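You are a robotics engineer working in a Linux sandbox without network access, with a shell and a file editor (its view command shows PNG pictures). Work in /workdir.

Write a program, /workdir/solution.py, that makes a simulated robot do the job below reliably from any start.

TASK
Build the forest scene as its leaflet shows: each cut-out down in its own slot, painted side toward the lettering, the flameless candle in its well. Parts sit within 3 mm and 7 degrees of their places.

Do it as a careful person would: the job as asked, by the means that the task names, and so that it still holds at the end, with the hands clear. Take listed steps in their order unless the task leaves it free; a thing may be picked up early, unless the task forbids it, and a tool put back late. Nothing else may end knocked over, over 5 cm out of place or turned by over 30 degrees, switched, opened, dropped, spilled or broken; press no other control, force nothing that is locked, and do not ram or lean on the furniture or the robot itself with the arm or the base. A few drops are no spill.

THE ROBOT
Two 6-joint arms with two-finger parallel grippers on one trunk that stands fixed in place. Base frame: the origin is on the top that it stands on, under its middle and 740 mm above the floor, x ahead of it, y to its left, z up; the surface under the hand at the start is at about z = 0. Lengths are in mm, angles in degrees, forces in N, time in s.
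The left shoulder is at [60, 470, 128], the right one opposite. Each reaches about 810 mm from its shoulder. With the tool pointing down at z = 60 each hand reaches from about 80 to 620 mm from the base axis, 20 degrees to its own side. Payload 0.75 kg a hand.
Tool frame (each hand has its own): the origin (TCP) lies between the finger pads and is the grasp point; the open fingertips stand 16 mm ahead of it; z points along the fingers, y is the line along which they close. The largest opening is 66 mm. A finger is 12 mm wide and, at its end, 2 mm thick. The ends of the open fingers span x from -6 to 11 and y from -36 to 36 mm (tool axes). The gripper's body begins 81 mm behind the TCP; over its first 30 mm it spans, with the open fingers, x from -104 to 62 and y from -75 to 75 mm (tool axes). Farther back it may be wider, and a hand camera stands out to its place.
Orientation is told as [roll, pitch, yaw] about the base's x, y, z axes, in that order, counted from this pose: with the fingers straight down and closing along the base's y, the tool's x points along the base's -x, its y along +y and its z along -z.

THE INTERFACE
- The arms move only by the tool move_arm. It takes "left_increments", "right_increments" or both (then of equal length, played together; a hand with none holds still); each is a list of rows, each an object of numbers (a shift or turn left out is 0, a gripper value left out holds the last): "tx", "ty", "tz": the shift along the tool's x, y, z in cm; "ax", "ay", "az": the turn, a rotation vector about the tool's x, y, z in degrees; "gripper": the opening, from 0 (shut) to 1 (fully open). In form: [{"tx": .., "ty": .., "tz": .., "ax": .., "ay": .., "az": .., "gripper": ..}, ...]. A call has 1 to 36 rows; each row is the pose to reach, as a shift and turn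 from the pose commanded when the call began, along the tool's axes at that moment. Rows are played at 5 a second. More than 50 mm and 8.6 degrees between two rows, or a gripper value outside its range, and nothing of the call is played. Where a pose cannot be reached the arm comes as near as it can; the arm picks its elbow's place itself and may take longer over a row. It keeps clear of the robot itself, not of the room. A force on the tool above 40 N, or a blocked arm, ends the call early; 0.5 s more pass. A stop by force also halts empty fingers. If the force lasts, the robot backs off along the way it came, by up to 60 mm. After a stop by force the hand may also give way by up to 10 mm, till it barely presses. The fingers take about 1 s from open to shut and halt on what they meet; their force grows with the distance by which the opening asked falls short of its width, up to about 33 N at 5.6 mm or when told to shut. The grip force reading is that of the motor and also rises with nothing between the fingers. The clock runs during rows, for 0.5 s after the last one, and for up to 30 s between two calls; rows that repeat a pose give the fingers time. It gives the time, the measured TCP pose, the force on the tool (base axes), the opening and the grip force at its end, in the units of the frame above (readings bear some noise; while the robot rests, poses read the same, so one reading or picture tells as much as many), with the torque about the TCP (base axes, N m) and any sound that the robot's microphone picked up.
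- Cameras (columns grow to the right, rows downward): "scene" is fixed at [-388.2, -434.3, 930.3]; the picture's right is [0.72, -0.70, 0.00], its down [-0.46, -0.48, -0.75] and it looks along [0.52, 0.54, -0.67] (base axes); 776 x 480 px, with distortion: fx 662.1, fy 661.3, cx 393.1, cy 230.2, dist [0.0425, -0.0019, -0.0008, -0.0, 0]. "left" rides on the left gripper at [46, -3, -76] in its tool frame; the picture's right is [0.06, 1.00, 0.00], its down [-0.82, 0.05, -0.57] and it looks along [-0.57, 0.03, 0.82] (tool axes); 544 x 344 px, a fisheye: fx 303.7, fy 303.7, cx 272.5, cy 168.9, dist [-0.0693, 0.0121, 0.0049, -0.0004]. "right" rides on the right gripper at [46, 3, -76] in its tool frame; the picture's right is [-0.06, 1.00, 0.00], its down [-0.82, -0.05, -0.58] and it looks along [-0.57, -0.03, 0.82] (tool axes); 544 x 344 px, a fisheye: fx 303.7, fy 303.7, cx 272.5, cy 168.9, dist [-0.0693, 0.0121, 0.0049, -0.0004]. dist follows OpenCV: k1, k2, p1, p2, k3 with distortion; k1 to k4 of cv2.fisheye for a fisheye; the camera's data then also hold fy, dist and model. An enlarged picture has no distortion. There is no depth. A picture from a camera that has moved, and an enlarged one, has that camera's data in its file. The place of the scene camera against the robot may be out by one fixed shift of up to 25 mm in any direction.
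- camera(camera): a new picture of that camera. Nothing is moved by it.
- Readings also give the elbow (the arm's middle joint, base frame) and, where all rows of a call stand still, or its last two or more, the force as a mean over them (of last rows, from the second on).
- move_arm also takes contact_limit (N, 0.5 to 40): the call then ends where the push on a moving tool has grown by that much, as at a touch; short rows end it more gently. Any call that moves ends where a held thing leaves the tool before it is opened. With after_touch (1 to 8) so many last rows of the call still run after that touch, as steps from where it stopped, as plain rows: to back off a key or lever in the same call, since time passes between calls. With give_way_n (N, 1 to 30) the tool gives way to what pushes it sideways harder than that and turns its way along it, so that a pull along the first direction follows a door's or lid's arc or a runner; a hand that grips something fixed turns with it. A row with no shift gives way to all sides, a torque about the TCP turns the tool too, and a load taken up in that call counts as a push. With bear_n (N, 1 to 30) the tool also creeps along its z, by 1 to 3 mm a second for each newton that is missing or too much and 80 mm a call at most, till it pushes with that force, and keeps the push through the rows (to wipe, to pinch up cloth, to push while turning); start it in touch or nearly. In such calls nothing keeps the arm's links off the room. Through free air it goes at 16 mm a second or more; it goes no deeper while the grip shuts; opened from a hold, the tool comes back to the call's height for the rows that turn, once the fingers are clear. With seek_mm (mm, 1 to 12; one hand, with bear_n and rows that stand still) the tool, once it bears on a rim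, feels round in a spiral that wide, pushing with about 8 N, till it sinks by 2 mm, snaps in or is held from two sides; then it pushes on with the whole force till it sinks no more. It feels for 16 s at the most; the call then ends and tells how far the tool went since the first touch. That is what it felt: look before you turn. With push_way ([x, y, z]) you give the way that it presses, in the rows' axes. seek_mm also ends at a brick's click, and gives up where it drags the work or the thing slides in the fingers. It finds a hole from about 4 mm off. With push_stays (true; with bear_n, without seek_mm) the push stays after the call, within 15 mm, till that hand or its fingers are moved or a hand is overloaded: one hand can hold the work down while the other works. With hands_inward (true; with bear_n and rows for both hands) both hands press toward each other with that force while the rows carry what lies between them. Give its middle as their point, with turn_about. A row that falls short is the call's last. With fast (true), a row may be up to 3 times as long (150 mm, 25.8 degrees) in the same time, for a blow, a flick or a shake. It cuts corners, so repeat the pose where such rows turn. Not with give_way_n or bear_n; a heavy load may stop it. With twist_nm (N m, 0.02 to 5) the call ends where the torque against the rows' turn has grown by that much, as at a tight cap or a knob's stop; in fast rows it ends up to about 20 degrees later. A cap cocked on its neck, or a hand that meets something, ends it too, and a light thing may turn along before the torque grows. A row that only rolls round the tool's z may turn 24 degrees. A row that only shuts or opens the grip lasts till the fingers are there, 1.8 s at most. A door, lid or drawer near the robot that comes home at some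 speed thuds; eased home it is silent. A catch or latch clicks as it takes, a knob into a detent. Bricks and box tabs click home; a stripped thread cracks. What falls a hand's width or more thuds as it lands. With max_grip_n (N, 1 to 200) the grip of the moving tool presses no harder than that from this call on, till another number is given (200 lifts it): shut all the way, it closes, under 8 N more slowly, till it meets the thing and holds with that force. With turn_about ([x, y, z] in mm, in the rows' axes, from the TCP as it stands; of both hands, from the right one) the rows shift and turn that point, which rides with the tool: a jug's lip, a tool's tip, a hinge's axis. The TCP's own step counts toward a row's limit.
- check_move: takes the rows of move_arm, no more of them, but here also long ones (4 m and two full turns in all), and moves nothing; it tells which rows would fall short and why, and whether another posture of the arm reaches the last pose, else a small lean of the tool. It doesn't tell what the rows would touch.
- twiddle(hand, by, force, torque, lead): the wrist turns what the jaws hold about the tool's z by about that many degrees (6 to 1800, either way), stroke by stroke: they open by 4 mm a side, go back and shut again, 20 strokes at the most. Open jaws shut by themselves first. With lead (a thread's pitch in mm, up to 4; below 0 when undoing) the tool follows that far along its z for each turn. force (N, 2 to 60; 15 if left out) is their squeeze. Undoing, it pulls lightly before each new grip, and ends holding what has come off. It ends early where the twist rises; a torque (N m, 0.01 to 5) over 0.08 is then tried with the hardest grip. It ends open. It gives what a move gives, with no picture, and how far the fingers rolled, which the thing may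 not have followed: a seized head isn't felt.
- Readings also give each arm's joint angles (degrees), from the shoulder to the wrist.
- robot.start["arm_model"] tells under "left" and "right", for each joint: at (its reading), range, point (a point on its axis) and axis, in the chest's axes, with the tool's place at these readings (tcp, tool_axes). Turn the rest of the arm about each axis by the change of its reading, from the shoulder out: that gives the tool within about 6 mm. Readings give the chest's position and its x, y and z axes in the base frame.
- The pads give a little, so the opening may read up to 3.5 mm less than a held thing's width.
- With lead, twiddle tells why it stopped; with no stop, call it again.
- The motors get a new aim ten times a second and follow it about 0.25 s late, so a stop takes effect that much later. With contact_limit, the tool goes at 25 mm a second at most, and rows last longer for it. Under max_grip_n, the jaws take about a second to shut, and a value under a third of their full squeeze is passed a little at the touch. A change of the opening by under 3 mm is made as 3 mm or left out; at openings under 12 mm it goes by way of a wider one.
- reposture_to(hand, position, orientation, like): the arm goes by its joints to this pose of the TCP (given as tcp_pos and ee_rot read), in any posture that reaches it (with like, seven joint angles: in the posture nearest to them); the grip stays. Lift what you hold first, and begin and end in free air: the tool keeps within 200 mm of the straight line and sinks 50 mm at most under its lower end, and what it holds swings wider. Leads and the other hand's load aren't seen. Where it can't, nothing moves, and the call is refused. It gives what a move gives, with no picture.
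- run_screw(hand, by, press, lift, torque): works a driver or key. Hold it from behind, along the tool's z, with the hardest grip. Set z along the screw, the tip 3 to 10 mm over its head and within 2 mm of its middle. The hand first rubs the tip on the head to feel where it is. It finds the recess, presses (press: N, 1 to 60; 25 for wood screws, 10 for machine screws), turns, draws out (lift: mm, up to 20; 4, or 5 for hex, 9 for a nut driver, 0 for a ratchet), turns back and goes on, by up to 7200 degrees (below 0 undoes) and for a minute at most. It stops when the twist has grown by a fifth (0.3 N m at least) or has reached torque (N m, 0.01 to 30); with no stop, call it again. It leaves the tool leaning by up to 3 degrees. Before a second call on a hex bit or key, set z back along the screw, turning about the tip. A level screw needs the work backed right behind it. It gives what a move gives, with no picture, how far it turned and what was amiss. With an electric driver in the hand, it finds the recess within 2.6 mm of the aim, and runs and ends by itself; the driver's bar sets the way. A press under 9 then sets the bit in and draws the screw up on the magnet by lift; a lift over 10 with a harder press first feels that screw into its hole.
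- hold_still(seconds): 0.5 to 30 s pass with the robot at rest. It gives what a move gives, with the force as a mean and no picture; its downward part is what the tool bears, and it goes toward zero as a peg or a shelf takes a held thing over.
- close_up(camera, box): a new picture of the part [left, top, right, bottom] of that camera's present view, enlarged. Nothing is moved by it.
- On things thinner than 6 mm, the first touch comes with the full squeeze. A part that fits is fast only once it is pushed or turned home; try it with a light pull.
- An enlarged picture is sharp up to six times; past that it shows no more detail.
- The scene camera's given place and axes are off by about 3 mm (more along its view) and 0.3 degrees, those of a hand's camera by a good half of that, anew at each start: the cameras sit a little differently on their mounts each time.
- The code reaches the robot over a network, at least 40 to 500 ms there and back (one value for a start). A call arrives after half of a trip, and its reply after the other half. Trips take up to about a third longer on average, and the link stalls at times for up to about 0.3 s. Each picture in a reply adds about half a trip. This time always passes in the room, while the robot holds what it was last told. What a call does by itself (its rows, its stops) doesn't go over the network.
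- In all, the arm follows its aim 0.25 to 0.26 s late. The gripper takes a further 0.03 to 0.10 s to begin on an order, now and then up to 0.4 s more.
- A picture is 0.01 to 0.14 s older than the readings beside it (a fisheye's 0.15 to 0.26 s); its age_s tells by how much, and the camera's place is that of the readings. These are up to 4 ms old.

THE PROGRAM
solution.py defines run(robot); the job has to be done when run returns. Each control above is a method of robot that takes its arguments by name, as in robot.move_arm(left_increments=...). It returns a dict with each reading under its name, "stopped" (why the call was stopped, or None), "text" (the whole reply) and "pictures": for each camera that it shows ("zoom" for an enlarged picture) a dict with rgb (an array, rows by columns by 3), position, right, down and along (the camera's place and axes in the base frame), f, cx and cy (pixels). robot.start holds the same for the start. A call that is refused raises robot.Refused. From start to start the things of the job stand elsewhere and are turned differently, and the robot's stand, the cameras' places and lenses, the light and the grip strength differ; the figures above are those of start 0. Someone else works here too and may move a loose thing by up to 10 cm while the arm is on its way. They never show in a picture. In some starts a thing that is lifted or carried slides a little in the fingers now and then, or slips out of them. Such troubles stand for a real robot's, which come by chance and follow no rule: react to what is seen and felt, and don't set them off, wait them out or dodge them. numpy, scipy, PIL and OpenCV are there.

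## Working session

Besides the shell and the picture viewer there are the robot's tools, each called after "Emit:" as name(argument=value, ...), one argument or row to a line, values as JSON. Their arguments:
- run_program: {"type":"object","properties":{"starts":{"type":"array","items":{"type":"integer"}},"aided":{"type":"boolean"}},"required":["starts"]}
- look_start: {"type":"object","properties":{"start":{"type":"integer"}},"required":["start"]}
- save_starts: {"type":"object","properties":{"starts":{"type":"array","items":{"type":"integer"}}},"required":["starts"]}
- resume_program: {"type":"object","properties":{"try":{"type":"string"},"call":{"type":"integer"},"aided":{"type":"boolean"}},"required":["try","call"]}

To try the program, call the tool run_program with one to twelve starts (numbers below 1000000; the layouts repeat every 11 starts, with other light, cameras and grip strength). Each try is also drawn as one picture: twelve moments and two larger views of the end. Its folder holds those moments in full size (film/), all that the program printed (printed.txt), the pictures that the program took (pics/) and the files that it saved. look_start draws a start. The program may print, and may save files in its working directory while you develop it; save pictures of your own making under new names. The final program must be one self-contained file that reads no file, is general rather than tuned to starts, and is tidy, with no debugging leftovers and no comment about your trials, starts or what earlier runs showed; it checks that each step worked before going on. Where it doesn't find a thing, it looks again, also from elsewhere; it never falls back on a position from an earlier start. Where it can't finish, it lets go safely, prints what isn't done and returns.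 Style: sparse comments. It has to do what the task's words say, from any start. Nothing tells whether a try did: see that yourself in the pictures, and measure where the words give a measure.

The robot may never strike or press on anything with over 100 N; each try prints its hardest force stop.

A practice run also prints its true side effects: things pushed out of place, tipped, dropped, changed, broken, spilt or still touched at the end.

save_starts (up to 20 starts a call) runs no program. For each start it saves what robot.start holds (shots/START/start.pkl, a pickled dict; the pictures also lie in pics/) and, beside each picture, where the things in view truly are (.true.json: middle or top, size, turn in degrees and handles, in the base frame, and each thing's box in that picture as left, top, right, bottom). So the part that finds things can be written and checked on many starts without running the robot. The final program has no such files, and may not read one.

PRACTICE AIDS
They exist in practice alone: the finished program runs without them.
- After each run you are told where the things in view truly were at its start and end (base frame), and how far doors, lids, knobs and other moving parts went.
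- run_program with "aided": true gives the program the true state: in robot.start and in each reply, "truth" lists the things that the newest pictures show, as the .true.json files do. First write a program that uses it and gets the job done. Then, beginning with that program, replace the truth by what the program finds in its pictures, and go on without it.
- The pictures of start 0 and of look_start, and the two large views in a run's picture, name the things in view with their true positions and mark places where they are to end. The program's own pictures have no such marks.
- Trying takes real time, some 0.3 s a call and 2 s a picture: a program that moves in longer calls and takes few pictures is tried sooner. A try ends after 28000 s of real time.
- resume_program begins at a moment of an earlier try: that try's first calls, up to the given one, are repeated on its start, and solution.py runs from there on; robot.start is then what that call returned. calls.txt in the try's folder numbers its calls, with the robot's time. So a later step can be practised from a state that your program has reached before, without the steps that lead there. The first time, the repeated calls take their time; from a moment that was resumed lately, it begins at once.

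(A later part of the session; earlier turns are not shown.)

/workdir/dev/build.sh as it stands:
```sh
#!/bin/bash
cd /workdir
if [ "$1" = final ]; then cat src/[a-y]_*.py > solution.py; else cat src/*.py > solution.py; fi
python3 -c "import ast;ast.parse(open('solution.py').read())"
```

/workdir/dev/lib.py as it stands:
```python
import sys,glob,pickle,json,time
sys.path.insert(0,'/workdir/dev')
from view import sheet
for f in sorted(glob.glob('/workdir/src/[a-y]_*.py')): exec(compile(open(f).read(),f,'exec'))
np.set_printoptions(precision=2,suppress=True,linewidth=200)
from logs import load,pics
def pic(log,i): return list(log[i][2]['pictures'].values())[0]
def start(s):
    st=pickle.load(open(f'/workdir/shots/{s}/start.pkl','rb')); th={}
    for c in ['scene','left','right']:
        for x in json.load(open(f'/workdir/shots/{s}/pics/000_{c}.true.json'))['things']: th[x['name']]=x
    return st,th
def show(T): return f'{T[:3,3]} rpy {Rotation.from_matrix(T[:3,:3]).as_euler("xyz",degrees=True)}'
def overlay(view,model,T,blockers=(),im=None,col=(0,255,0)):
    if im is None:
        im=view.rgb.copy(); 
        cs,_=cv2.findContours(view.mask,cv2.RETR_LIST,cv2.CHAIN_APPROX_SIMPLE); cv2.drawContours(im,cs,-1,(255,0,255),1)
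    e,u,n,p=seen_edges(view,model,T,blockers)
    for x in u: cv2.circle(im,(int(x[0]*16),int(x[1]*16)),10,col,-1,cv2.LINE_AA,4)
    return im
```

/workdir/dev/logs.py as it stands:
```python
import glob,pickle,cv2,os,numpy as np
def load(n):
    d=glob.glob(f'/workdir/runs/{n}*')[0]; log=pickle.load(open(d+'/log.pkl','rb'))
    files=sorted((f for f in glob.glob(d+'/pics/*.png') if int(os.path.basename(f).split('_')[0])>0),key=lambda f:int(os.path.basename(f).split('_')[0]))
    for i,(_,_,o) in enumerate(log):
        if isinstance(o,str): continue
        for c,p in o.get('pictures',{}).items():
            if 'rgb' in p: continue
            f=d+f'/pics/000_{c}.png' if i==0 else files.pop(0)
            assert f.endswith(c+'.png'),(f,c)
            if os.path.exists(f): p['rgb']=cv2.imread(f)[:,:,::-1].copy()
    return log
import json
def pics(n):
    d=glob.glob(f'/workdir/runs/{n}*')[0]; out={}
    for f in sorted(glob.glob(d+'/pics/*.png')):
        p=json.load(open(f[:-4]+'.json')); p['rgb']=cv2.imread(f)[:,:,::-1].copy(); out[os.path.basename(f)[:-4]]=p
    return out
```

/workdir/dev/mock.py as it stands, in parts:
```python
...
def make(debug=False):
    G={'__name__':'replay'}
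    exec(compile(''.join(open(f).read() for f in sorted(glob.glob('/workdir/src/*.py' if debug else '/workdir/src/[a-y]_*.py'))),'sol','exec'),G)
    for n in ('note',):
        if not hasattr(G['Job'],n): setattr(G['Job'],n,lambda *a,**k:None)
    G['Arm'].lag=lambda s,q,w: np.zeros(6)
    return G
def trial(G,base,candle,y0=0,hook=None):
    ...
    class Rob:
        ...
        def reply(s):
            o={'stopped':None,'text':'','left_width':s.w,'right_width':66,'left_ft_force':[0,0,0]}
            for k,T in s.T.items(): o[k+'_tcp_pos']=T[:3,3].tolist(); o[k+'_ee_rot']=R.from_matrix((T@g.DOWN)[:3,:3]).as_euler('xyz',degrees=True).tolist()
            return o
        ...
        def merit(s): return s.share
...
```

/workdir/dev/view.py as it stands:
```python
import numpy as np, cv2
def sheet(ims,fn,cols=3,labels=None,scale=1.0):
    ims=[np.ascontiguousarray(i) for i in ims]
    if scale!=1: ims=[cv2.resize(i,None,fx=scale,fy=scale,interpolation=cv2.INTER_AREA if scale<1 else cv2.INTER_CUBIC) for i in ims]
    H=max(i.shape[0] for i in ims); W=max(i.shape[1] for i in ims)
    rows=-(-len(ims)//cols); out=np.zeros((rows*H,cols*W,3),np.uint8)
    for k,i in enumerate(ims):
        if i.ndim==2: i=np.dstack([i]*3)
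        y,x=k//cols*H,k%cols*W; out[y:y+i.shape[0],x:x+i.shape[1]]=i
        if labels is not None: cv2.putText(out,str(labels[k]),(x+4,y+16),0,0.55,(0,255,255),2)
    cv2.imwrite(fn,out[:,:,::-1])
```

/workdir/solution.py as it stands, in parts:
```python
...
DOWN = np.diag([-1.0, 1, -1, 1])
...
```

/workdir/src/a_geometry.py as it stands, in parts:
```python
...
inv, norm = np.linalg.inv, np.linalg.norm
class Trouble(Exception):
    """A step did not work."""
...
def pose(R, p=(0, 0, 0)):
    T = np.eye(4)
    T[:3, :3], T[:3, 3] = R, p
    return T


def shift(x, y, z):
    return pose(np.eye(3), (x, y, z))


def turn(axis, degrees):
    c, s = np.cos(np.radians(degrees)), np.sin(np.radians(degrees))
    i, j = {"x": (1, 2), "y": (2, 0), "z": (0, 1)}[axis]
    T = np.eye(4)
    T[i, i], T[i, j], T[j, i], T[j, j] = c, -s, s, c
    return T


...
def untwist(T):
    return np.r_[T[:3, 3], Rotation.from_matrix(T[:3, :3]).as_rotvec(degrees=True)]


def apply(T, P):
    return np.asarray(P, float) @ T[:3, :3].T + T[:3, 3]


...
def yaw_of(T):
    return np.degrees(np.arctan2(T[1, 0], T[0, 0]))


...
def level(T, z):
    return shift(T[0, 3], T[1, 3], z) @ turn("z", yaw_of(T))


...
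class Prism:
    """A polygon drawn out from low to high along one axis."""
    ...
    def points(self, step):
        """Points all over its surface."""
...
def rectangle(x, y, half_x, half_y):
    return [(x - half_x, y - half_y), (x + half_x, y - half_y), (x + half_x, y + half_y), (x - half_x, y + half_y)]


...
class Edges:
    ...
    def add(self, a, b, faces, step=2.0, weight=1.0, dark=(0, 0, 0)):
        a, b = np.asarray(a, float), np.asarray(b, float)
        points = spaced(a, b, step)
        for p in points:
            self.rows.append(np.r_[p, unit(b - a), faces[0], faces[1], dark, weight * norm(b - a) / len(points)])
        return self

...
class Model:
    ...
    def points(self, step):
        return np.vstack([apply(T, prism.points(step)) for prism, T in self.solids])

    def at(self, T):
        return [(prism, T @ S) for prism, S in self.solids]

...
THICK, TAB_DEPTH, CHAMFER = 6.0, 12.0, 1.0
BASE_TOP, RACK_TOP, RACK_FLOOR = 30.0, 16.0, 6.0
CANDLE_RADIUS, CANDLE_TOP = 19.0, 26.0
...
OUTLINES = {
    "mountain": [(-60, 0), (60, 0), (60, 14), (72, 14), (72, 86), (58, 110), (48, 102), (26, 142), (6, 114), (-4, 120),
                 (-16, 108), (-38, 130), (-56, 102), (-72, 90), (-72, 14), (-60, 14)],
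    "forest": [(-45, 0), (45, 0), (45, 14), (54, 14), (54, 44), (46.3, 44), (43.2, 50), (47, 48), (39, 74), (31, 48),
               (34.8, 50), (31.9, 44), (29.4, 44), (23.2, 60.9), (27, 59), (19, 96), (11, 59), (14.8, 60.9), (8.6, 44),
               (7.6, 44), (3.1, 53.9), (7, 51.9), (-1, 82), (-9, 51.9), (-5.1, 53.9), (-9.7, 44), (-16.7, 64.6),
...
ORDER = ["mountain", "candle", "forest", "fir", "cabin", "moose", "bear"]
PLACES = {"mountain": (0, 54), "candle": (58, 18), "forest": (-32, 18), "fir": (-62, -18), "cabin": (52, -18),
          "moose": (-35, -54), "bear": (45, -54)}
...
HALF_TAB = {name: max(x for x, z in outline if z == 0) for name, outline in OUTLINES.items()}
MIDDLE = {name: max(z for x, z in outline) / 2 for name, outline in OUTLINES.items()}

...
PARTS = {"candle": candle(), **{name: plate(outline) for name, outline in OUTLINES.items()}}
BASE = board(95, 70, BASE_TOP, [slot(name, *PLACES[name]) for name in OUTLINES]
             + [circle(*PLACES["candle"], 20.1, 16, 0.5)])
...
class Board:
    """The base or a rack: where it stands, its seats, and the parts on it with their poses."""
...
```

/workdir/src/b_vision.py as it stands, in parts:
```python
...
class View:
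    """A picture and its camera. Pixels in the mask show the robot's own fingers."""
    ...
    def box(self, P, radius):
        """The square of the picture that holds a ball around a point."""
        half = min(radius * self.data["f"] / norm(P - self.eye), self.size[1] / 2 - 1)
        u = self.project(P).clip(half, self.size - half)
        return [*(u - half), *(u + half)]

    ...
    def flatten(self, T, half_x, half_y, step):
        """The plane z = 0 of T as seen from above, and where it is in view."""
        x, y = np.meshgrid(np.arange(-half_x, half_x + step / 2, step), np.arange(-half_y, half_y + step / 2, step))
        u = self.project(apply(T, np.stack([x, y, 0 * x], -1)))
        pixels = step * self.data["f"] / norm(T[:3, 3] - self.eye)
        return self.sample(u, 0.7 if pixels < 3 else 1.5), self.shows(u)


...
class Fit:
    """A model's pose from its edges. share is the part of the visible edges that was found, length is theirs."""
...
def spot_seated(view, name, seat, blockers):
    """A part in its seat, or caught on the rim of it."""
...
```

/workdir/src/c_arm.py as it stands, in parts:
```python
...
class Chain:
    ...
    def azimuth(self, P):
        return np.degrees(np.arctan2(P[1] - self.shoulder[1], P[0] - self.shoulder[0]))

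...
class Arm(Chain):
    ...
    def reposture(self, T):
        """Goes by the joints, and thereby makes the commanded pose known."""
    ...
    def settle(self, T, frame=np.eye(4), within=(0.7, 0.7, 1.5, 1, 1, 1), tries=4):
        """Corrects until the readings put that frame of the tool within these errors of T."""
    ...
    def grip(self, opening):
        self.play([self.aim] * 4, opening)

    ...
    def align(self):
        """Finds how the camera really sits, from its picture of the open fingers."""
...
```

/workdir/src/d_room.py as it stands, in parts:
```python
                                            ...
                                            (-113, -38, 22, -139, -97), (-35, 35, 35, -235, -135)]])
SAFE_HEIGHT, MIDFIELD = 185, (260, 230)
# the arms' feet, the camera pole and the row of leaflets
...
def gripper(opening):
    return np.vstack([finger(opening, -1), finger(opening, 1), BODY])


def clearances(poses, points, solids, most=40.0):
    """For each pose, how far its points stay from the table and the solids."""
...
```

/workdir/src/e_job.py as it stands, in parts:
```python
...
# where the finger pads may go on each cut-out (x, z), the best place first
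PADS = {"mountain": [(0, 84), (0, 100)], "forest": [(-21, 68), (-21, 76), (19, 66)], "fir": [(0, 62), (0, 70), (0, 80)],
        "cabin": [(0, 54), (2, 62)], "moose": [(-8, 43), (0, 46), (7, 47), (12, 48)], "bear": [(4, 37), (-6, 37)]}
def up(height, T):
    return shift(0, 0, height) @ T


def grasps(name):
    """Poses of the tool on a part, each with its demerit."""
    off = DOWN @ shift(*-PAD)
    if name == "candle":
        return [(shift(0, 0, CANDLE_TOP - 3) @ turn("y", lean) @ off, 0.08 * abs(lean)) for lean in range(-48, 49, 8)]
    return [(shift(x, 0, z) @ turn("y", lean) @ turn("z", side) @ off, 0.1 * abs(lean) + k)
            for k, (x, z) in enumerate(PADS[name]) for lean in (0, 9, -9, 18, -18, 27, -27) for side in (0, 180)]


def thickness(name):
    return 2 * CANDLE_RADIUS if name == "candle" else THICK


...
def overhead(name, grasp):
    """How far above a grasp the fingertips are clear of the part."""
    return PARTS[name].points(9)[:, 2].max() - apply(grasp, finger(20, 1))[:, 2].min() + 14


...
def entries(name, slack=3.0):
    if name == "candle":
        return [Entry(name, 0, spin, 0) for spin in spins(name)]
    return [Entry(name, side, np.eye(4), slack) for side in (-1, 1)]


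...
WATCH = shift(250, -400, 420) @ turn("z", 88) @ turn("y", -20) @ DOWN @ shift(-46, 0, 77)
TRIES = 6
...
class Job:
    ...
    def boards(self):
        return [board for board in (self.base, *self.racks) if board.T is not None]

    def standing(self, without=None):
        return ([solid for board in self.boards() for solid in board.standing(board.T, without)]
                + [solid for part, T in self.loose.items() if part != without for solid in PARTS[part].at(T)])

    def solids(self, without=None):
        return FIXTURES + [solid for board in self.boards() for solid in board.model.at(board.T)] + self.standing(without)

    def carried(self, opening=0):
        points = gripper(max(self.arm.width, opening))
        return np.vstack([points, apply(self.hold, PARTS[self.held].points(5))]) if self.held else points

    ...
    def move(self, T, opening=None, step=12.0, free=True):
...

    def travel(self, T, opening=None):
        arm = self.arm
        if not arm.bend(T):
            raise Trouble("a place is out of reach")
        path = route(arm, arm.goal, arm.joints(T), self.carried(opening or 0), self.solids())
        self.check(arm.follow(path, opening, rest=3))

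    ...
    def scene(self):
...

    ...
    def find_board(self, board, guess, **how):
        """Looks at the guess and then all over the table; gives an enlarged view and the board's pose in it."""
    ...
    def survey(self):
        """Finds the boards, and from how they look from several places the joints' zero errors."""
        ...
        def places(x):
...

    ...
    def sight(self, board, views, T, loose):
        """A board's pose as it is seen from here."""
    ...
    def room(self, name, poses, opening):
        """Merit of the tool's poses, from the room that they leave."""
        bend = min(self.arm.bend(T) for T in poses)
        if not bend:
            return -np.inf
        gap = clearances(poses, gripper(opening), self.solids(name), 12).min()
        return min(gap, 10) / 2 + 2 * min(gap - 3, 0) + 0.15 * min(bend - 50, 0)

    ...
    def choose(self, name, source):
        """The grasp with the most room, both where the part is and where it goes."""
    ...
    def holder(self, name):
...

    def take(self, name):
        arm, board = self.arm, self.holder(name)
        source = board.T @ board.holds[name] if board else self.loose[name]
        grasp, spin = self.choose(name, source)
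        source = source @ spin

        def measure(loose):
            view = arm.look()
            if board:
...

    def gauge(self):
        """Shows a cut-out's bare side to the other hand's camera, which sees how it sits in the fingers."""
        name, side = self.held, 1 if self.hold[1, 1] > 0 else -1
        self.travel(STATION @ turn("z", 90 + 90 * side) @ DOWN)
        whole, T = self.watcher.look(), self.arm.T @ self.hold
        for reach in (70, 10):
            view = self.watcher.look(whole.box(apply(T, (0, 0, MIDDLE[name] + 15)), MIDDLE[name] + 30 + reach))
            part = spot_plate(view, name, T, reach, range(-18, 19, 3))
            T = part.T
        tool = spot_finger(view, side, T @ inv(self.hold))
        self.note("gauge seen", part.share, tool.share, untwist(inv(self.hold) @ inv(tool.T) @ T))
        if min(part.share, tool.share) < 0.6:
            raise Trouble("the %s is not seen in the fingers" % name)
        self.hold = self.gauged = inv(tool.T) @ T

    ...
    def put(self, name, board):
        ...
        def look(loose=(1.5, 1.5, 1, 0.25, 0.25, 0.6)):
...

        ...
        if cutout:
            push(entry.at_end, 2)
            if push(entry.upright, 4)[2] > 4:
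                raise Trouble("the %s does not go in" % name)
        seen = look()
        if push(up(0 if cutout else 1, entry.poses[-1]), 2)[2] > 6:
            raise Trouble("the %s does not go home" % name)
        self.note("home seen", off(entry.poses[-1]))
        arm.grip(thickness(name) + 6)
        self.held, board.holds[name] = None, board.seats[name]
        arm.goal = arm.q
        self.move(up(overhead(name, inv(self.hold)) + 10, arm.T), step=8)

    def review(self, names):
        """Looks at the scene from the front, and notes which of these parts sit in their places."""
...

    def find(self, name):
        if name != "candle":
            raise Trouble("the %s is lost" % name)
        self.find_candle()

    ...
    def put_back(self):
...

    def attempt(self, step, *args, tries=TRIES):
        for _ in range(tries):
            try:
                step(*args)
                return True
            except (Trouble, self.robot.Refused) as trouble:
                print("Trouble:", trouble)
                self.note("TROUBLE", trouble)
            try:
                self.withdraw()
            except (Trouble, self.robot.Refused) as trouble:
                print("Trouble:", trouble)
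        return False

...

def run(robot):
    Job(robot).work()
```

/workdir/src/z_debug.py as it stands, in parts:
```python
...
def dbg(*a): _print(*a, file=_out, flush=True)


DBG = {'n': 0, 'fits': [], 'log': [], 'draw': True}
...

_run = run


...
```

View /tmp/a.png

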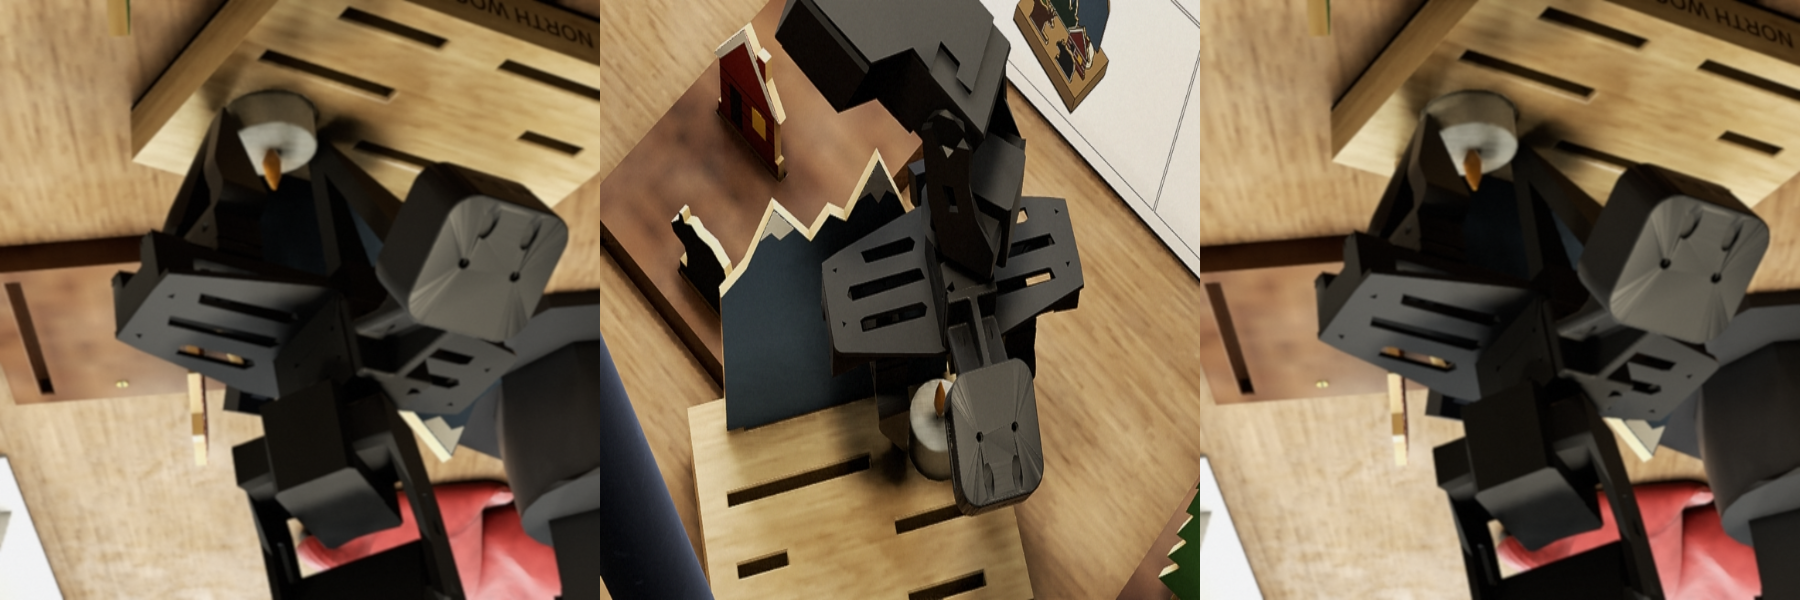

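```bash
cd /workdir && cat > /tmp/t5.py <<'E'
exec(open('/workdir/dev/lib.py').read())
import re
ims=[]
for run,i in (('020_start11',29),('020_start11',251)):
    log=load(run); d=glob.glob(f'/workdir/runs/{run}*')[0]; L=open(d+'/debug.txt').read().split('\n')
    fits=[x for x in L if x.startswith(f'   fit[{i}]')]
    def P(x):
        v=[float(t) for t in re.findall(r'-?\d+\.\d+',x.split(' at ')[1])]; return pose(Rotation.from_euler('xyz',v[3:],degrees=True).as_matrix(),v[:3])
    T=P(max((x for x in fits if ' model ' in x),key=lambda x:float(x.split('share')[1].split()[0])))
    v=View(pic(log,i-1))
    im,ok=v.flatten(T@shift(0,0,-70)@turn('x',90),130,100,0.3)
    im=(255*(im/255)**0.45).astype(np.uint8).copy()
    # image x = tool x, image y = tool z
    for x0,x1,y,z0,z1 in [(-37, 34, 77, -100, -74), (40, 64, 12, -105, -74),(-113, -38, 22, -139, -97), (-35, 35, 35, -235, -135)]:
        f=lambda x,z:(int((x+130)/.3),int((z+170)/.3))
        cv2.rectangle(im,f(x0,z0),f(x1,z1),(0,255,0),1)
    ims.append(im)
cv2.imwrite('/tmp/a.png',np.hstack(ims)[:,:,::-1])
E
python3 /tmp/t5.py
```

```text
(no output)
```

View /tmp/a.png

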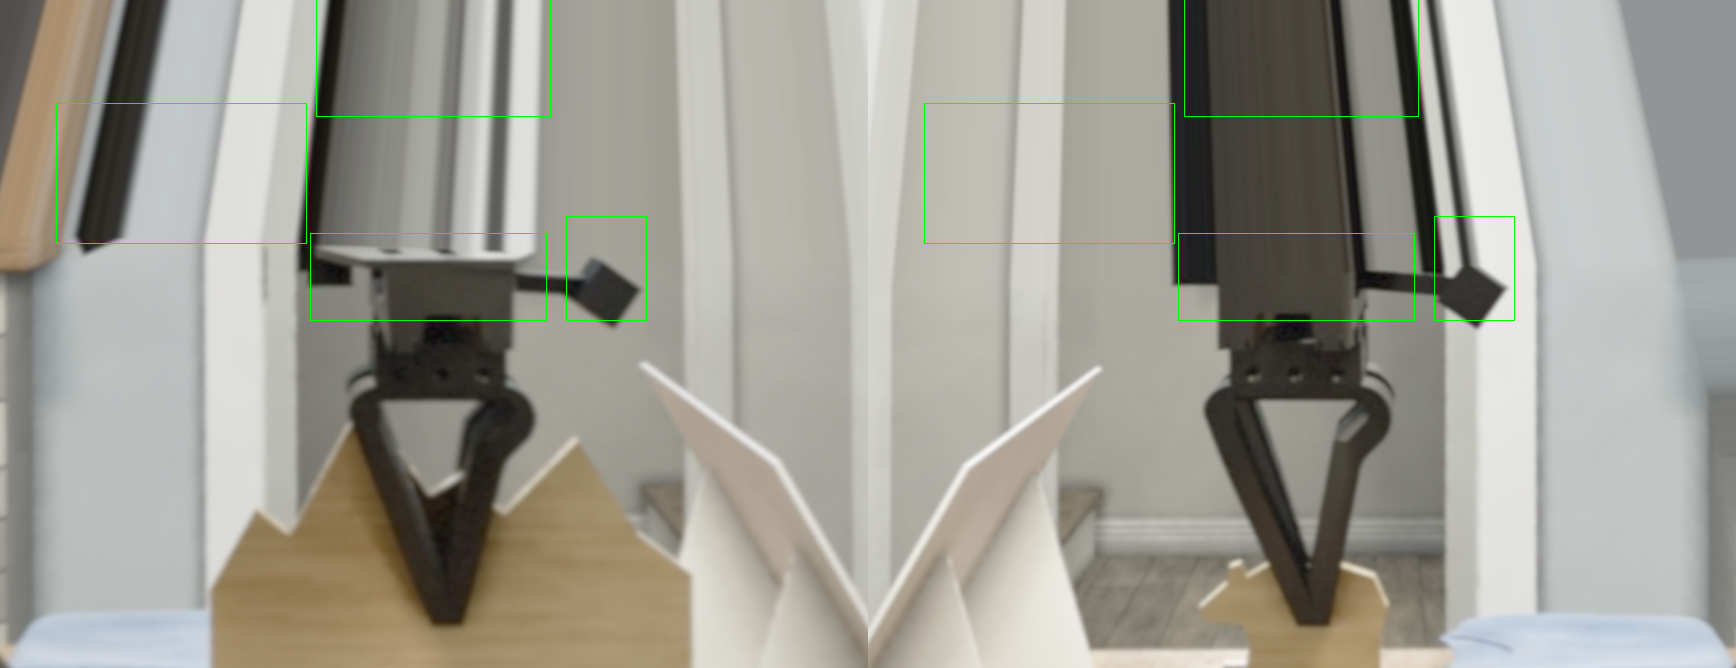

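```bash
cd /workdir && python3 - <<'E'
p='src/d_room.py'; s=open(p).read()
old=s[s.index("BODY = "):s.index("SAFE_HEIGHT, MIDFIELD")]
new='''BODY = np.vstack([Prism(rectangle((x0 + x1) / 2, 0, (x1 - x0) / 2, y), 2, z0, z1).points(step)
                  for x0, x1, y, z0, z1, step in [(-37, 34, 77, -100, -76, 5), (34, 63, 11, -93, -72, 2.5),
                                                  (-113, -38, 22, -139, -97, 6), (-35, 35, 35, -235, -135, 12)]])
'''
s=s.replace(old,new); open(p,'w').write(s)

p='src/e_job.py'; s=open(p).read()
old=s[s.index("    def take(self, name):"):s.index("    def gauge(self):")]
new='''    def pinch(self, name):
        """Closes the fingers on a part."""
        arm, board = self.arm, self.holder(name)
        source = board.T @ board.holds[name] if board else self.loose[name]
        grasp, spin = self.choose(name, source)
        source = source @ spin

        def measure(loose):
            view = arm.look()
            if board:
                place = board.holds[name] @ spin
                return self.sight(board, [view], source @ inv(place), loose) @ place
            fit = Fit(PARTS[name], source, [view], (), (4, 4, 2, 0.5, 0.5, 0.1))
            if fit.share < 0.6:
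                del self.loose[name]
                raise Trouble("the %s is not where it was" % name)
            return fit.T

        self.travel(up(overhead(name, grasp), source @ grasp), thickness(name) + 26)
        source = measure((4, 0.6))
        self.move(up(8, source @ grasp), thickness(name) + 18)
        source = measure((1.2, 0.2))
        self.move(source @ grasp)
        arm.settle(source @ grasp, within=(1.2, 0.9, 2, 0.6, 1, 0.6))
        arm.grip(0)
        del (board.holds if board else self.loose)[name]
        if abs(arm.width - thickness(name) + 1) > 2.5:
            raise Trouble("the grip on the %s failed" % name)
        self.held, self.hold, self.gauged = name, inv(grasp), inv(grasp)
        arm.goal = arm.q

    def take(self, name):
        self.pinch(name)
        self.move(up(32, self.arm.T), step=6)

    def release(self, board):
        arm, name = self.arm, self.held
        arm.grip(thickness(name) + 6)
        self.held, board.holds[name] = None, board.seats[name]
        arm.goal = arm.q
        self.move(up(overhead(name, inv(self.hold)) + 10, arm.T), step=8)

'''
s=s.replace(old,new)
old=s[s.index("        arm.grip(thickness(name) + 6)\n        self.held, board.holds[name] = None, board.seats[name]\n        arm.goal = arm.q\n        self.move(up(overhead(name, inv(self.hold)) + 10, arm.T), step=8)\n\n    def review"):s.index("    def find(self, name):")]
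new='''        self.release(board)

    def review(self, names):
        """Looks at the scene from the front, and notes which of these parts sit in their places."""
        base = self.base
        front = (yaw_of(base.T) + 90 - self.arm.azimuth(base.T[:3, 3]) + 180) % 360 - 180
        view, T = self.find_board(base, base.T, distance=280, swing=front, slant=30)
        base.T = level(T, BASE_TOP)
        for name in names:
            seat = T @ base.seats[name]
            close = self.arm.look(self.arm.whole.box(apply(seat, (0, 0, MIDDLE[name])), MIDDLE[name] + 40))
            fit = spot_seated(close, name, seat, BASE.at(T) + base.standing(T, name))
            off = untwist(inv(seat @ shift(0, 0, MIDDLE[name])) @ fit.T @ shift(0, 0, MIDDLE[name]))
            self.note("review seen", name, fit.merit(), off)
            self.done.discard(name)
            if fit.merit() < 0.45:
                del base.holds[name]
            elif abs(off[2]) > 4 or abs(off[4]) > 3.5:
                base.holds[name] = inv(T) @ fit.T
            elif name == "candle" or abs(off[1]) < 2:
                self.done.add(name)

    # ---- the whole

    def build(self, name):
        """Takes the next step that this part needs, and looks at the result."""
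        base = self.base
        if base.holds.get(name) is base.seats[name]:
            self.pinch(name)  # it leans in its slot: the fingers set it upright
            self.release(base)
        else:
            if not self.held:
                if not self.holder(name) and name not in self.loose:
                    self.find(name)
                self.take(name)
            try:
                self.put(name, base)
            except NoRoom:
                self.put_back()
                raise
        self.review([part for part in ORDER if part in base.holds])

'''
s=s.replace(old,new)
old=s[s.index("    def attempt(self"):s.index("def run(robot)")]
new='''    def attempt(self, step, *args):
        try:
            step(*args)
            return True
        except (Trouble, self.robot.Refused) as trouble:
            print("Trouble:", trouble)
            self.note("TROUBLE", trouble)
        return step != self.withdraw and self.attempt(self.withdraw) and False

    def prepare(self):
        self.watcher.reposture(WATCH)
        self.arm.reposture(up(20, self.arm.T))
        self.arm.align()
        self.survey()

    def work(self):
        tries = dict.fromkeys(ORDER, TRIES * (self.attempt(self.prepare) or self.attempt(self.prepare)))
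        while any(tries[name] for name in ORDER if name not in self.done):
            name = self.held or next(name for name in ORDER if tries[name] and name not in self.done)
            tries[name] -= 1
            self.attempt(self.build, name)
            if self.held and not tries[name] and not self.attempt(self.put_back):
                break
        missing = [name for name in ORDER if name not in self.done]
        print("Not done: " + ", ".join(missing) if missing else "The forest scene is built.")


'''
s=s.replace(old,new)
open(p,'w').write(s)
p='src/a_geometry.py'; s=open(p).read()
s=s.replace('MIDDLE = {name: max(z for x, z in outline) / 2 for name, outline in OUTLINES.items()}','MIDDLE = {"candle": 23, **{name: max(z for x, z in outline) / 2 for name, outline in OUTLINES.items()}}')
open(p,'w').write(s)
E
python3 dev/mock.py 2>&1 | tail -8; grep "====" /tmp/debug.txt | cut -c1-120 | tail -28
```

```text
The forest scene is built.
(184, 160, -36) ok 7 132 449 5.1
The forest scene is built.
(115, 198, 147) ok 7 125 399 5.5
The forest scene is built.
(136, 209, -50) ok 7 131 449 5.7
The forest scene is built.
(177, 212, -38) ok 7 132 449 5.7
[17] ==== mountain grasp [  3.50   0.00  92.00] [  0.00   0.00   0.00] cpu 0.2 F [0, 0, 0] 
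[53] ==== candle grasp [  2.35   0.00  31.41] [  0.00  -8.00   0.00] cpu 1.9 F [0, 0, 0] 
[81] ==== forest grasp [-21.51   0.00  84.72] [  0.00 -27.00   0.00] cpu 0.2 F [0, 0, 0] 
[118] ==== fir grasp [  2.21   0.00  70.45] [  0.00  -9.00   0.00] cpu 0.3 F [0, 0, 0] 
[156] ==== cabin grasp [ -0.86   0.00  62.69] [  0.00 -18.00 180.00] cpu 0.3 F [0, 0, 0] 
[195] ==== moose grasp [ 10.50   0.00  55.00] [  0.00   0.00   0.00] cpu 0.5 F [0, 0, 0] 
[235] ==== bear grasp [  0.50   0.00  45.00] [  0.00   0.00 180.00] cpu 0.4 F [0, 0, 0] 
[294] ==== mountain grasp [  3.50   0.00  92.00] [  0.00   0.00   0.00] cpu 0.2 F [0, 0, 0] 
[330] ==== candle grasp [  2.35   0.00  31.41] [  0.00  -8.00   0.00] cpu 2.0 F [0, 0, 0] 
[359] ==== forest grasp [-21.51   0.00  84.72] [  0.00 -27.00   0.00] cpu 0.3 F [0, 0, 0] 
[394] ==== fir grasp [  3.50   0.00  78.00] [  0.00   0.00   0.00] cpu 0.4 F [0, 0, 0] 
[430] ==== cabin grasp [ -0.86   0.00  62.69] [  0.00 -18.00 180.00] cpu 0.3 F [0, 0, 0] 
[468] ==== moose grasp [ 15.50   0.00  56.00] [  0.00   0.00   0.00] cpu 0.7 F [0, 0, 0] 
[506] ==== bear grasp [  0.50   0.00  45.00] [  0.00   0.00 180.00] cpu 0.5 F [0, 0, 0] 
[564] ==== mountain grasp [  3.50   0.00  92.00] [  0.00   0.00   0.00] cpu 0.2 F [0, 0, 0] 
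[600] ==== candle grasp [  2.35   0.00  31.41] [  0.00  -8.00   0.00] cpu 1.9 F [0, 0, 0] 
[628] ==== forest grasp [-21.51   0.00  84.72] [  0.00 -27.00   0.00] cpu 0.3 F [0, 0, 0] 
[665] ==== fir grasp [  3.50   0.00  78.00] [  0.00   0.00   0.00] cpu 0.4 F [0, 0, 0] 
[703] ==== cabin grasp [ -0.86   0.00  62.69] [  0.00 -18.00 180.00] cpu 0.4 F [0, 0, 0] 
[742] ==== moose grasp [ 15.50   0.00  56.00] [  0.00   0.00   0.00] cpu 0.6 F [0, 0, 0] 
[781] ==== bear grasp [  0.50   0.00  45.00] [  0.00   0.00 180.00] cpu 0.5 F [0, 0, 0] 
[840] ==== mountain grasp [  3.50   0.00  92.00] [  0.00   0.00   0.00] cpu 0.2 F [0, 0, 0] 
[876] ==== candle grasp [  2.35   0.00  31.41] [  0.00  -8.00   0.00] cpu 2.0 F [0, 0, 0] 
[904] ==== forest grasp [-21.51   0.00  84.72] [  0.00 -27.00   0.00] cpu 0.3 F [0, 0, 0] 
[941] ==== fir grasp [  3.50   0.00  78.00] [  0.00   0.00   0.00] cpu 0.4 F [0, 0, 0] 
[979] ==== cabin grasp [ -0.86   0.00  62.69] [  0.00 -18.00 180.00] cpu 0.3 F [0, 0, 0] 
[1018] ==== moose grasp [ 15.50   0.00  56.00] [  0.00   0.00   0.00] cpu 0.6 F [0, 0, 0] 
[1058] ==== bear grasp [  0.50   0.00  45.00] [  0.00   0.00 180.00] cpu 0.5 F [0, 0, 0] 
```

```bash
cd /workdir && cat > dev/mc.py <<'E'
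import sys; sys.path.insert(0,'/workdir/dev')
from mock import *
import io,contextlib
G=make(False); g=type('g',(),G); rng=np.random.default_rng(int(sys.argv[1]))
spread=float(sys.argv[3]) if len(sys.argv)>3 else 0
for k in range(int(sys.argv[2])):
    y0=rng.choice([0,-50])
    while True:
        a,r=rng.uniform(0,2*np.pi),spread*np.sqrt(rng.uniform())
        b=(rng.uniform(98,204)+r*np.cos(a),rng.uniform(150,214)+y0*.6+r*np.sin(a),rng.uniform(-180,180)); c=(rng.uniform(120,410),rng.uniform(-150,330))
        rob,job=trial(G,b,c,y0)
        B=g.shift(b[0],b[1],30)@g.turn('z',b[2]); racks=[g.shift(290,400+y0,16)@g.turn('z',-90),g.shift(290,y0,16)@g.turn('z',-90)]
        other=g.FIXTURES+[s for m,T in zip(g.RACK_BOARDS,racks) for s in m.at(T)]
        P=g.BASE.points(6); P=P[P[:,2]>-22]
        if g.clearances([B],P,other)[0]>4 and g.clearances([g.shift(*c,12)],g.PARTS['candle'].points(6)*[1,1,.1],other+g.BASE.at(B))[0]>11: break
    worst={}
    def hook(s,W):
        name=job.held
        if job.base.T is None or len(job.boards())<3: return
        poses=s.poses[getattr(s,'k',0):]; s.k=len(s.poses)
        cur=getattr(job,'cur',None)
        gap=g.clearances(poses,g.gripper(min(s.w,66)),g.FIXTURES+job.standing(cur),20).min()
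        worst[cur]=min(worst.get(cur,99),gap)
    rob,job=trial(G,b,c,y0,hook)
    bb=job.build
    def build(name): job.cur=name; bb(name)
    job.build=build
    f=io.StringIO()
    with contextlib.redirect_stdout(f): job.work()
    out=f.getvalue().strip().split('\n')
    print(np.round(b).astype(int),np.round(c).astype(int),y0,' '.join(f'{str(n)[:3]} {v:.0f}' for n,v in worst.items()),'|',sorted(set(out)) if len(out)>1 else '',flush=True)
E
python3 dev/mc.py 0 14 > /tmp/mc0.txt & python3 dev/mc.py 1 14 > /tmp/mc1.txt; wait; cat /tmp/mc0.txt /tmp/mc1.txt | cut -c1-250
```

```text
[100 172 149] [296 200] -50 mou 20 can 4 for 5 fir 3 cab 11 moo 7 bea 3 | 
[155 139 -28] [128 -90] -50 mou 20 can 4 for 4 fir 3 cab 11 moo 7 bea 3 | 
[139 214 173] [319 162] 0 mou 20 can 4 for 5 fir 5 cab 11 moo 12 bea 3 | 
[ 122  160 -150] [361 228] -50 mou 20 can 4 for 5 fir 3 cab 11 moo 6 bea 3 | 
[154 200 -31] [333 191] 0 mou 20 can 4 for 4 fir 4 cab 11 moo 12 bea 3 | 
[196 167  14] [248 297] 0 mou 20 can 4 for 5 fir 5 cab 11 moo 12 bea 3 | 
[ 101  166 -174] [340  96] -50 mou 20 can 4 for 5 fir 3 cab 11 moo 6 bea 3 | 
[103 203 -30] [ 361 -145] 0 mou 20 can 1 for 4 fir 4 cab 11 moo 12 bea 3 | 
[184 193 165] [388 209] 0 mou 20 can 4 for 5 fir 5 cab 11 moo 12 bea 3 | 
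[159 162   9] [ 272 -107] 0 mou 20 can 8 for 5 fir 5 cab 11 moo 12 bea 3 | 
[203 132 167] [352  81] -50 mou 20 can 4 for 5 fir 3 cab 11 moo 7 bea 3 | 
[178 178  -9] [370 187] -50 mou 20 can 4 for 4 fir 3 cab 11 moo 7 bea 3 | 
[ 108  145 -153] [258  56] -50 mou 20 can 4 for 5 fir 3 cab 11 moo 6 bea 3 | 
[111 210  66] [359 280] 0 mou 20 can 4 for 5 fir 5 cab 10 moo 12 bea 3 | 
[110 190 100] [298 290] 0 mou 20 can 4 for 4 fir 5 cab 10 moo 8 bea 3 | 
[147 124  51] [367 135] -50 mou 20 can 4 for 5 fir 3 cab 10 moo 7 bea 3 | 
[ 152  168 -127] [358 178] -50 mou 20 can 4 for 5 fir 3 cab 11 moo 6 bea 3 | 
[ 183  162 -151] [368 263] 0 mou 20 can 4 for 5 fir 5 cab 11 moo 11 bea 3 | 
[109 161 -43] [330 164] -50 mou 20 can 4 for 4 fir 3 cab 11 moo 7 bea 3 | 
[125 125 -87] [341 185] -50 mou 20 can 4 for 4 fir 3 cab 12 moo 7 bea 3 | 
[168 149  31] [364 199] -50 mou 20 can 5 for 5 fir 3 cab 10 moo 7 bea 3 | 
[201 200 105] [340 137] 0 mou 20 can 4 for 3 fir 5 cab 10 moo 12 bea 3 | 
[119 213  93] [224 158] 0 mou 20 can 4 for 4 fir 7 cab 10 moo 12 bea 3 | 
[106 182  14] [344 104] -50 mou 20 can 5 for 5 fir 3 cab 11 moo 7 bea 3 | 
[ 174  138 -132] [133 -66] -50 mou 20 can 4 for 5 fir 3 cab 11 moo 6 bea 3 | 
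[146 181 163] [351 172] -50 mou 20 can 4 for 5 fir 3 cab 11 moo 7 bea 3 | 
[ 115  145 -173] [144 -46] -50 mou 20 can 4 for 5 fir 3 cab 11 moo 6 bea 3 | 
[107 179  44] [154 -96] -50 mou 20 can 4 for 5 fir 3 cab 10 moo 7 bea 3 | 
```

```bash
cd /workdir && python3 - <<'E'
p='src/e_job.py'; s=open(p).read()
s=s.replace('''        gap = clearances(poses, gripper(opening), self.solids(name), 12).min()
        return min(gap, 10) / 2 + 2 * min(gap - 3, 0) + 0.15 * min(bend - 50, 0)''','''        gap = clearances(poses, gripper(opening), FIXTURES + self.standing(name), 12).min()
        floor = clearances(poses, gripper(opening), self.slabs(), 3).min()
        return gap * 0.6 + 2 * min(gap - 3, 0) + 3 * min(floor - 1, 0) + 0.15 * min(bend - 50, 0)''')
s=s.replace('''    def solids(self, without=None):
        return FIXTURES + [solid for board in self.boards() for solid in board.model.at(board.T)] + self.standing(without)
''','''    def slabs(self):
        return [solid for board in self.boards() for solid in board.model.at(board.T)]
''')
s=s.replace("self.carried(opening or 0), self.solids())","self.carried(opening or 0), FIXTURES + self.slabs() + self.standing())")
s=s.replace('''        return [(shift(0, 0, CANDLE_TOP - 3) @ turn("y", lean) @ off, 0.08 * abs(lean)) for lean in range(-48, 49, 8)]''','''        return [(shift(0, 0, CANDLE_TOP - 3.5 + 0.05 * abs(lean)) @ turn("y", lean) @ off, 0.08 * abs(lean))
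                for lean in range(-48, 49, 8)]''')
open(p,'w').write(s)
E
grep -n "solids(" src/*.py; python3 dev/mc.py 0 10 > /tmp/mc0.txt & python3 dev/mc.py 1 10 > /tmp/mc1.txt; wait; cat /tmp/mc0.txt /tmp/mc1.txt | cut -c1-250
```

```text
[100 172 149] [296 200] -50 mou 20 can 14 for 5 fir 7 cab 13 moo 12 bea 3 | 
[155 139 -28] [128 -90] -50 mou 20 can 12 for 4 fir 7 cab 13 moo 12 bea 3 | 
[139 214 173] [319 162] 0 mou 20 can 14 for 5 fir 7 cab 13 moo 12 bea 3 | 
[ 122  160 -150] [361 228] -50 mou 20 can 14 for 5 fir 7 cab 13 moo 11 bea 3 | 
[154 200 -31] [333 191] 0 mou 20 can 12 for 4 fir 6 cab 13 moo 12 bea 3 | 
[196 167  14] [248 297] 0 mou 20 can 13 for 5 fir 6 cab 13 moo 12 bea 3 | 
[ 101  166 -174] [340  96] -50 mou 20 can 14 for 5 fir 7 cab 13 moo 11 bea 3 | 
[103 203 -30] [ 361 -145] 0 mou 20 can 7 for 4 fir 6 cab 13 moo 12 bea 3 | 
[184 193 165] [388 209] 0 mou 20 can 14 for 5 fir 7 cab 13 moo 12 bea 3 | 
[159 162   9] [ 272 -107] 0 mou 20 can 14 for 5 fir 6 cab 13 moo 12 bea 3 | 
[110 190 100] [298 290] 0 mou 20 can 14 for 4 fir 7 cab 13 moo 15 bea 3 | 
[147 124  51] [367 135] -50 mou 20 can 14 for 5 fir 7 cab 13 moo 12 bea 3 | 
[ 152  168 -127] [358 178] -50 mou 20 can 14 for 5 fir 7 cab 13 moo 11 bea 3 | 
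[ 183  162 -151] [368 263] 0 mou 20 can 14 for 5 fir 6 cab 13 moo 11 bea 3 | 
[109 161 -43] [330 164] -50 mou 20 can 13 for 4 fir 7 cab 13 moo 12 bea 3 | 
[125 125 -87] [341 185] -50 mou 20 can 14 for 4 fir 7 cab 12 moo 12 bea 3 | 
[168 149  31] [364 199] -50 mou 20 can 14 for 5 fir 7 cab 13 moo 12 bea 3 | 
[201 200 105] [340 137] 0 mou 20 can 14 for 3 fir 7 cab 13 moo 12 bea 3 | 
[119 213  93] [224 158] 0 mou 20 can 14 for 4 fir 7 cab 13 moo 12 bea 3 | 
[106 182  14] [344 104] -50 mou 20 can 14 for 5 fir 7 cab 13 moo 12 bea 3 | 
```

```bash
cd /workdir && cat > /tmp/t6.py <<'E'
exec(open('/workdir/dev/lib.py').read())
base=Board("base", BASE, BASE_TOP, PLACES, TAB_DEPTH); base.T=shift(0,0,30)
for name,pads in (('forest',[(-21,60),(-21,68),(-21,76),(-40,56),(-40,62),(19,66),(19,72),(-1,56)]),('bear',[(4,37),(-6,37),(14,37),(-14,38)])):
  base.holds={n:base.seats[n] for n in ORDER[:ORDER.index(name)]}
  for x,z in pads:
    row=[]
    for lean in (-45,-36,-27,-18,-9,0,9,18,27,36):
        best=[]
        for side in (0,180):
            g=shift(x,0,z)@turn('y',lean)@turn('z',side)@DOWN@shift(*-PAD)
            best.append(max(clearances([up(12,base.T@base.seats[name])@T@g for T in e.poses],gripper(12),base.standing(base.T),25).min() for e in entries(name)))
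        row.append('%3.0f/%3.0f'%tuple(best))
    print(name,(x,z),*row)
E
python3 /tmp/t6.py
```

```text
forest (-21, 60)   4/  4   3/  4   1/  3  -0/ -0  -0/ -0  -0/ -0  -0/ -0  -0/ -0  -2/ -2  -2/ -2
forest (-21, 68)   6/  6   5/  5   3/  4  -0/  1  -0/ -0  -0/ -0  -0/ -0  -0/ -0  -2/ -0  -2/ -2
forest (-21, 76)   7/  7   6/  7   4/  6   1/  3  -0/ -0  -0/ -0  -0/ -0  -0/ -0  -2/ -0  -2/ -2
forest (-40, 56)   9/ 12   6/  8   4/  5   3/  4   0/  2  -0/ -0  -0/ -0  -0/ -0  -2/ -2  -2/ -2
forest (-40, 62)   9/ 12   7/  8   6/  6   5/  5   2/  4  -0/ -0  -0/ -0  -0/ -0  -0/ -0  -2/ -2
forest (19, 66)  -0/ -0  -0/ -0  -0/ -0  -0/ -0  -0/ -0  -0/ -0  -0/ -0  -0/ -0  -0/ -1  -0/ -0
forest (19, 72)  -0/ -0  -0/ -0  -0/ -0  -0/ -0  -0/ -0  -0/ -0  -0/ -0  -0/ -0  -0/ -0  -0/ -0
forest (-1, 56)  -0/ -0  -0/ -0  -0/ -0  -0/ -0  -0/ -0  -0/ -0  -2/ -0  -2/ -2  -2/ -2  -2/ -2
bear (4, 37)  -3/ -1   2/ -1   3/  3   3/  3   3/  3   3/  3   3/  3   3/  3   3/  3   3/  3
bear (-6, 37)  -2/ -2   3/ -1   5/  3   4/  5   3/  3   3/  3   3/  3   2/  2   2/  1   1/  1
bear (14, 37)  -3/ -1  -1/  2   3/  1   3/  3   3/  3   3/  3   3/  3   3/  3   4/  4   4/  4
bear (-14, 38)  -2/ -2  -1/ -2   3/  3   6/  3   4/  6   3/  3   2/  2   1/  1   1/  1  -0/  0
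```

```bash
cd /workdir && python3 - <<'E'
p='src/e_job.py'; s=open(p).read()
s=s.replace('[(-21, 68), (-21, 76), (19, 66)]','[(-21, 68), (-21, 76), (-40, 62)]')
s=s.replace("for lean in (0, 9, -9, 18, -18, 27, -27) for side","for lean in range(-36, 37, 9) for side")
open(p,'w').write(s)
p='src/z_debug.py'; s=open(p).read()
s=s.replace('''_run = run
''','''_prepare = Job.prepare


def _prepare2(self):
    if self.robot.start['time_s'] > 1 and not DBG.get('resumed'):
        DBG['resumed'] = True
        self.arm.reposture(up(max(0, 280 - self.arm.T[2, 3]), self.arm.T))
        self.watcher.reposture(WATCH); self.watcher.look(); self.arm.look(); self.scene()
        t = DBG['truth']; B = shift(*t['base']['centre'][:2], 0) @ turn('z', t['base']['yaw'])
        for name in ORDER:
            if name in t:
                if norm(apply(inv(B), t[name]['centre'])[:2] - PLACES[name]) < 9 and t[name]['tilt'] < 8 and abs(t[name]['foot_top_z'][0] - 18) < 3:
                    self.base.holds[name] = self.base.seats[name]; self.done.add(name)
                if name != 'candle' and (abs(t[name]['foot_top_z'][0] - 6) > 1.5 or t[name]['tilt'] > 8):
                    next(r for r in self.racks if name in r.holds).holds.pop(name)
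        dbg('resumed', self.done, [list(r.holds) for r in self.racks])
    _prepare(self)


Job.prepare = _prepare2
_run = run
''')
open(p,'w').write(s)
E
python3 - <<'E'
import re
p='/workdir/dev/mock.py'; s=open(p).read()
s=s.replace("o={'stopped':None,","o={'time_s':0,'stopped':None,"); open(p,'w').write(s)
E
python3 dev/mock.py | tail -2; dev/build.sh
```

```text
The forest scene is built.
(177, 212, -38) ok 7 134 467 8.0
```

Emit:
resume_program(
  try="020_start11",
  call=88,
  aided=true,
)

```text
start 11: the program ran to its end; ended at 583 s after 203 calls; force stops 0; side effects: none; picture: runs/022_start11/film.png
truly, at the start (base frame, mm): slotted scene base middle [186.0, 163.0, 15.0], turned -34.0 degrees; mountain cut-out middle [375.0, 350.0, 77.0], turned -90.0 degrees; forest cut-out middle [375.0, -50.0, 58.0], turned -90.0 degrees; fir cut-out middle [290.0, -20.0, 59.0], turned -90.0 degrees; cabin cut-out middle [290.0, 365.0, 45.0], turned -90.0 degrees; moose cut-out middle [205.0, -73.0, 41.0], turned -90.0 degrees; bear cut-out middle [205.0, 322.0, 30.0], turned -90.0 degrees; flameless candle middle [399.0, 178.0, 23.0], turned -154.0 degrees; forest scene leaflet middle [548.0, 133.0, 133.0], turned -92.0 degrees; frayed buff middle [255.0, -330.0, 9.0], turned -70.0 degrees; red ski school t-shirt middle [142.0, 710.0, 24.0], its own corners (two of the hem, then the upper outer ends) [[134.0, 740.0, 1.0], [122.0, 718.0, 1.0], [165.0, 661.0, 1.0], [61.0, 726.0, 7.0]], the middle of its top edge [202.0, 711.0, 10.0], 23% lying open; carousel leaflet middle [513.0, 730.0, 133.0], turned 90.0 degrees
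truly, at the end (base frame, mm): slotted scene base middle [186.0, 163.0, 15.0], turned -34.0 degrees; mountain cut-out middle [215.0, 208.0, 89.0], turned -34.0 degrees; forest cut-out middle [170.0, 196.0, 70.0], turned -34.0 degrees; fir cut-out middle [124.0, 183.0, 71.0], turned -34.0 degrees; cabin cut-out middle [290.0, 365.0, 45.0], turned -90.0 degrees; moose cut-out middle [129.0, 137.0, 53.0], turned -34.0 degrees; bear cut-out middle [205.0, 322.0, 30.0], turned -90.0 degrees; flameless candle middle [245.0, 146.0, 41.0], turned -69.0 degrees; clamping flange middle [250.0, -490.0, 109.0], turned -90.0 degrees; tan bristle ring middle [250.0, -490.0, 94.0], turned -90.0 degrees; buff middle [250.0, -490.0, 76.0], turned -90.0 degrees; black bristle ring middle [250.0, -490.0, 58.0], turned -90.0 degrees; frayed buff middle [255.0, -330.0, 9.0], turned -70.0 degrees; black bristle ring middle [250.0, -490.0, 40.0], turned -90.0 degrees; brushroll stand middle [250.0, -490.0, 65.0], turned -90.0 degrees; brushroll leaflet middle [544.0, -350.0, 133.0], turned -90.0 degrees
Trouble: the grip on the cabin failed
Trouble: the cabin is lost
Trouble: the cabin is lost
Trouble: the cabin is lost
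Trouble: the cabin is lost
Trouble: the cabin is lost
Trouble: the grip on the bear failed
Trouble: the bear is lost
Trouble: the bear is lost
Trouble: the bear is lost
Trouble: the bear is lost
Trouble: the bear is lost
Not done: cabin, bear
```

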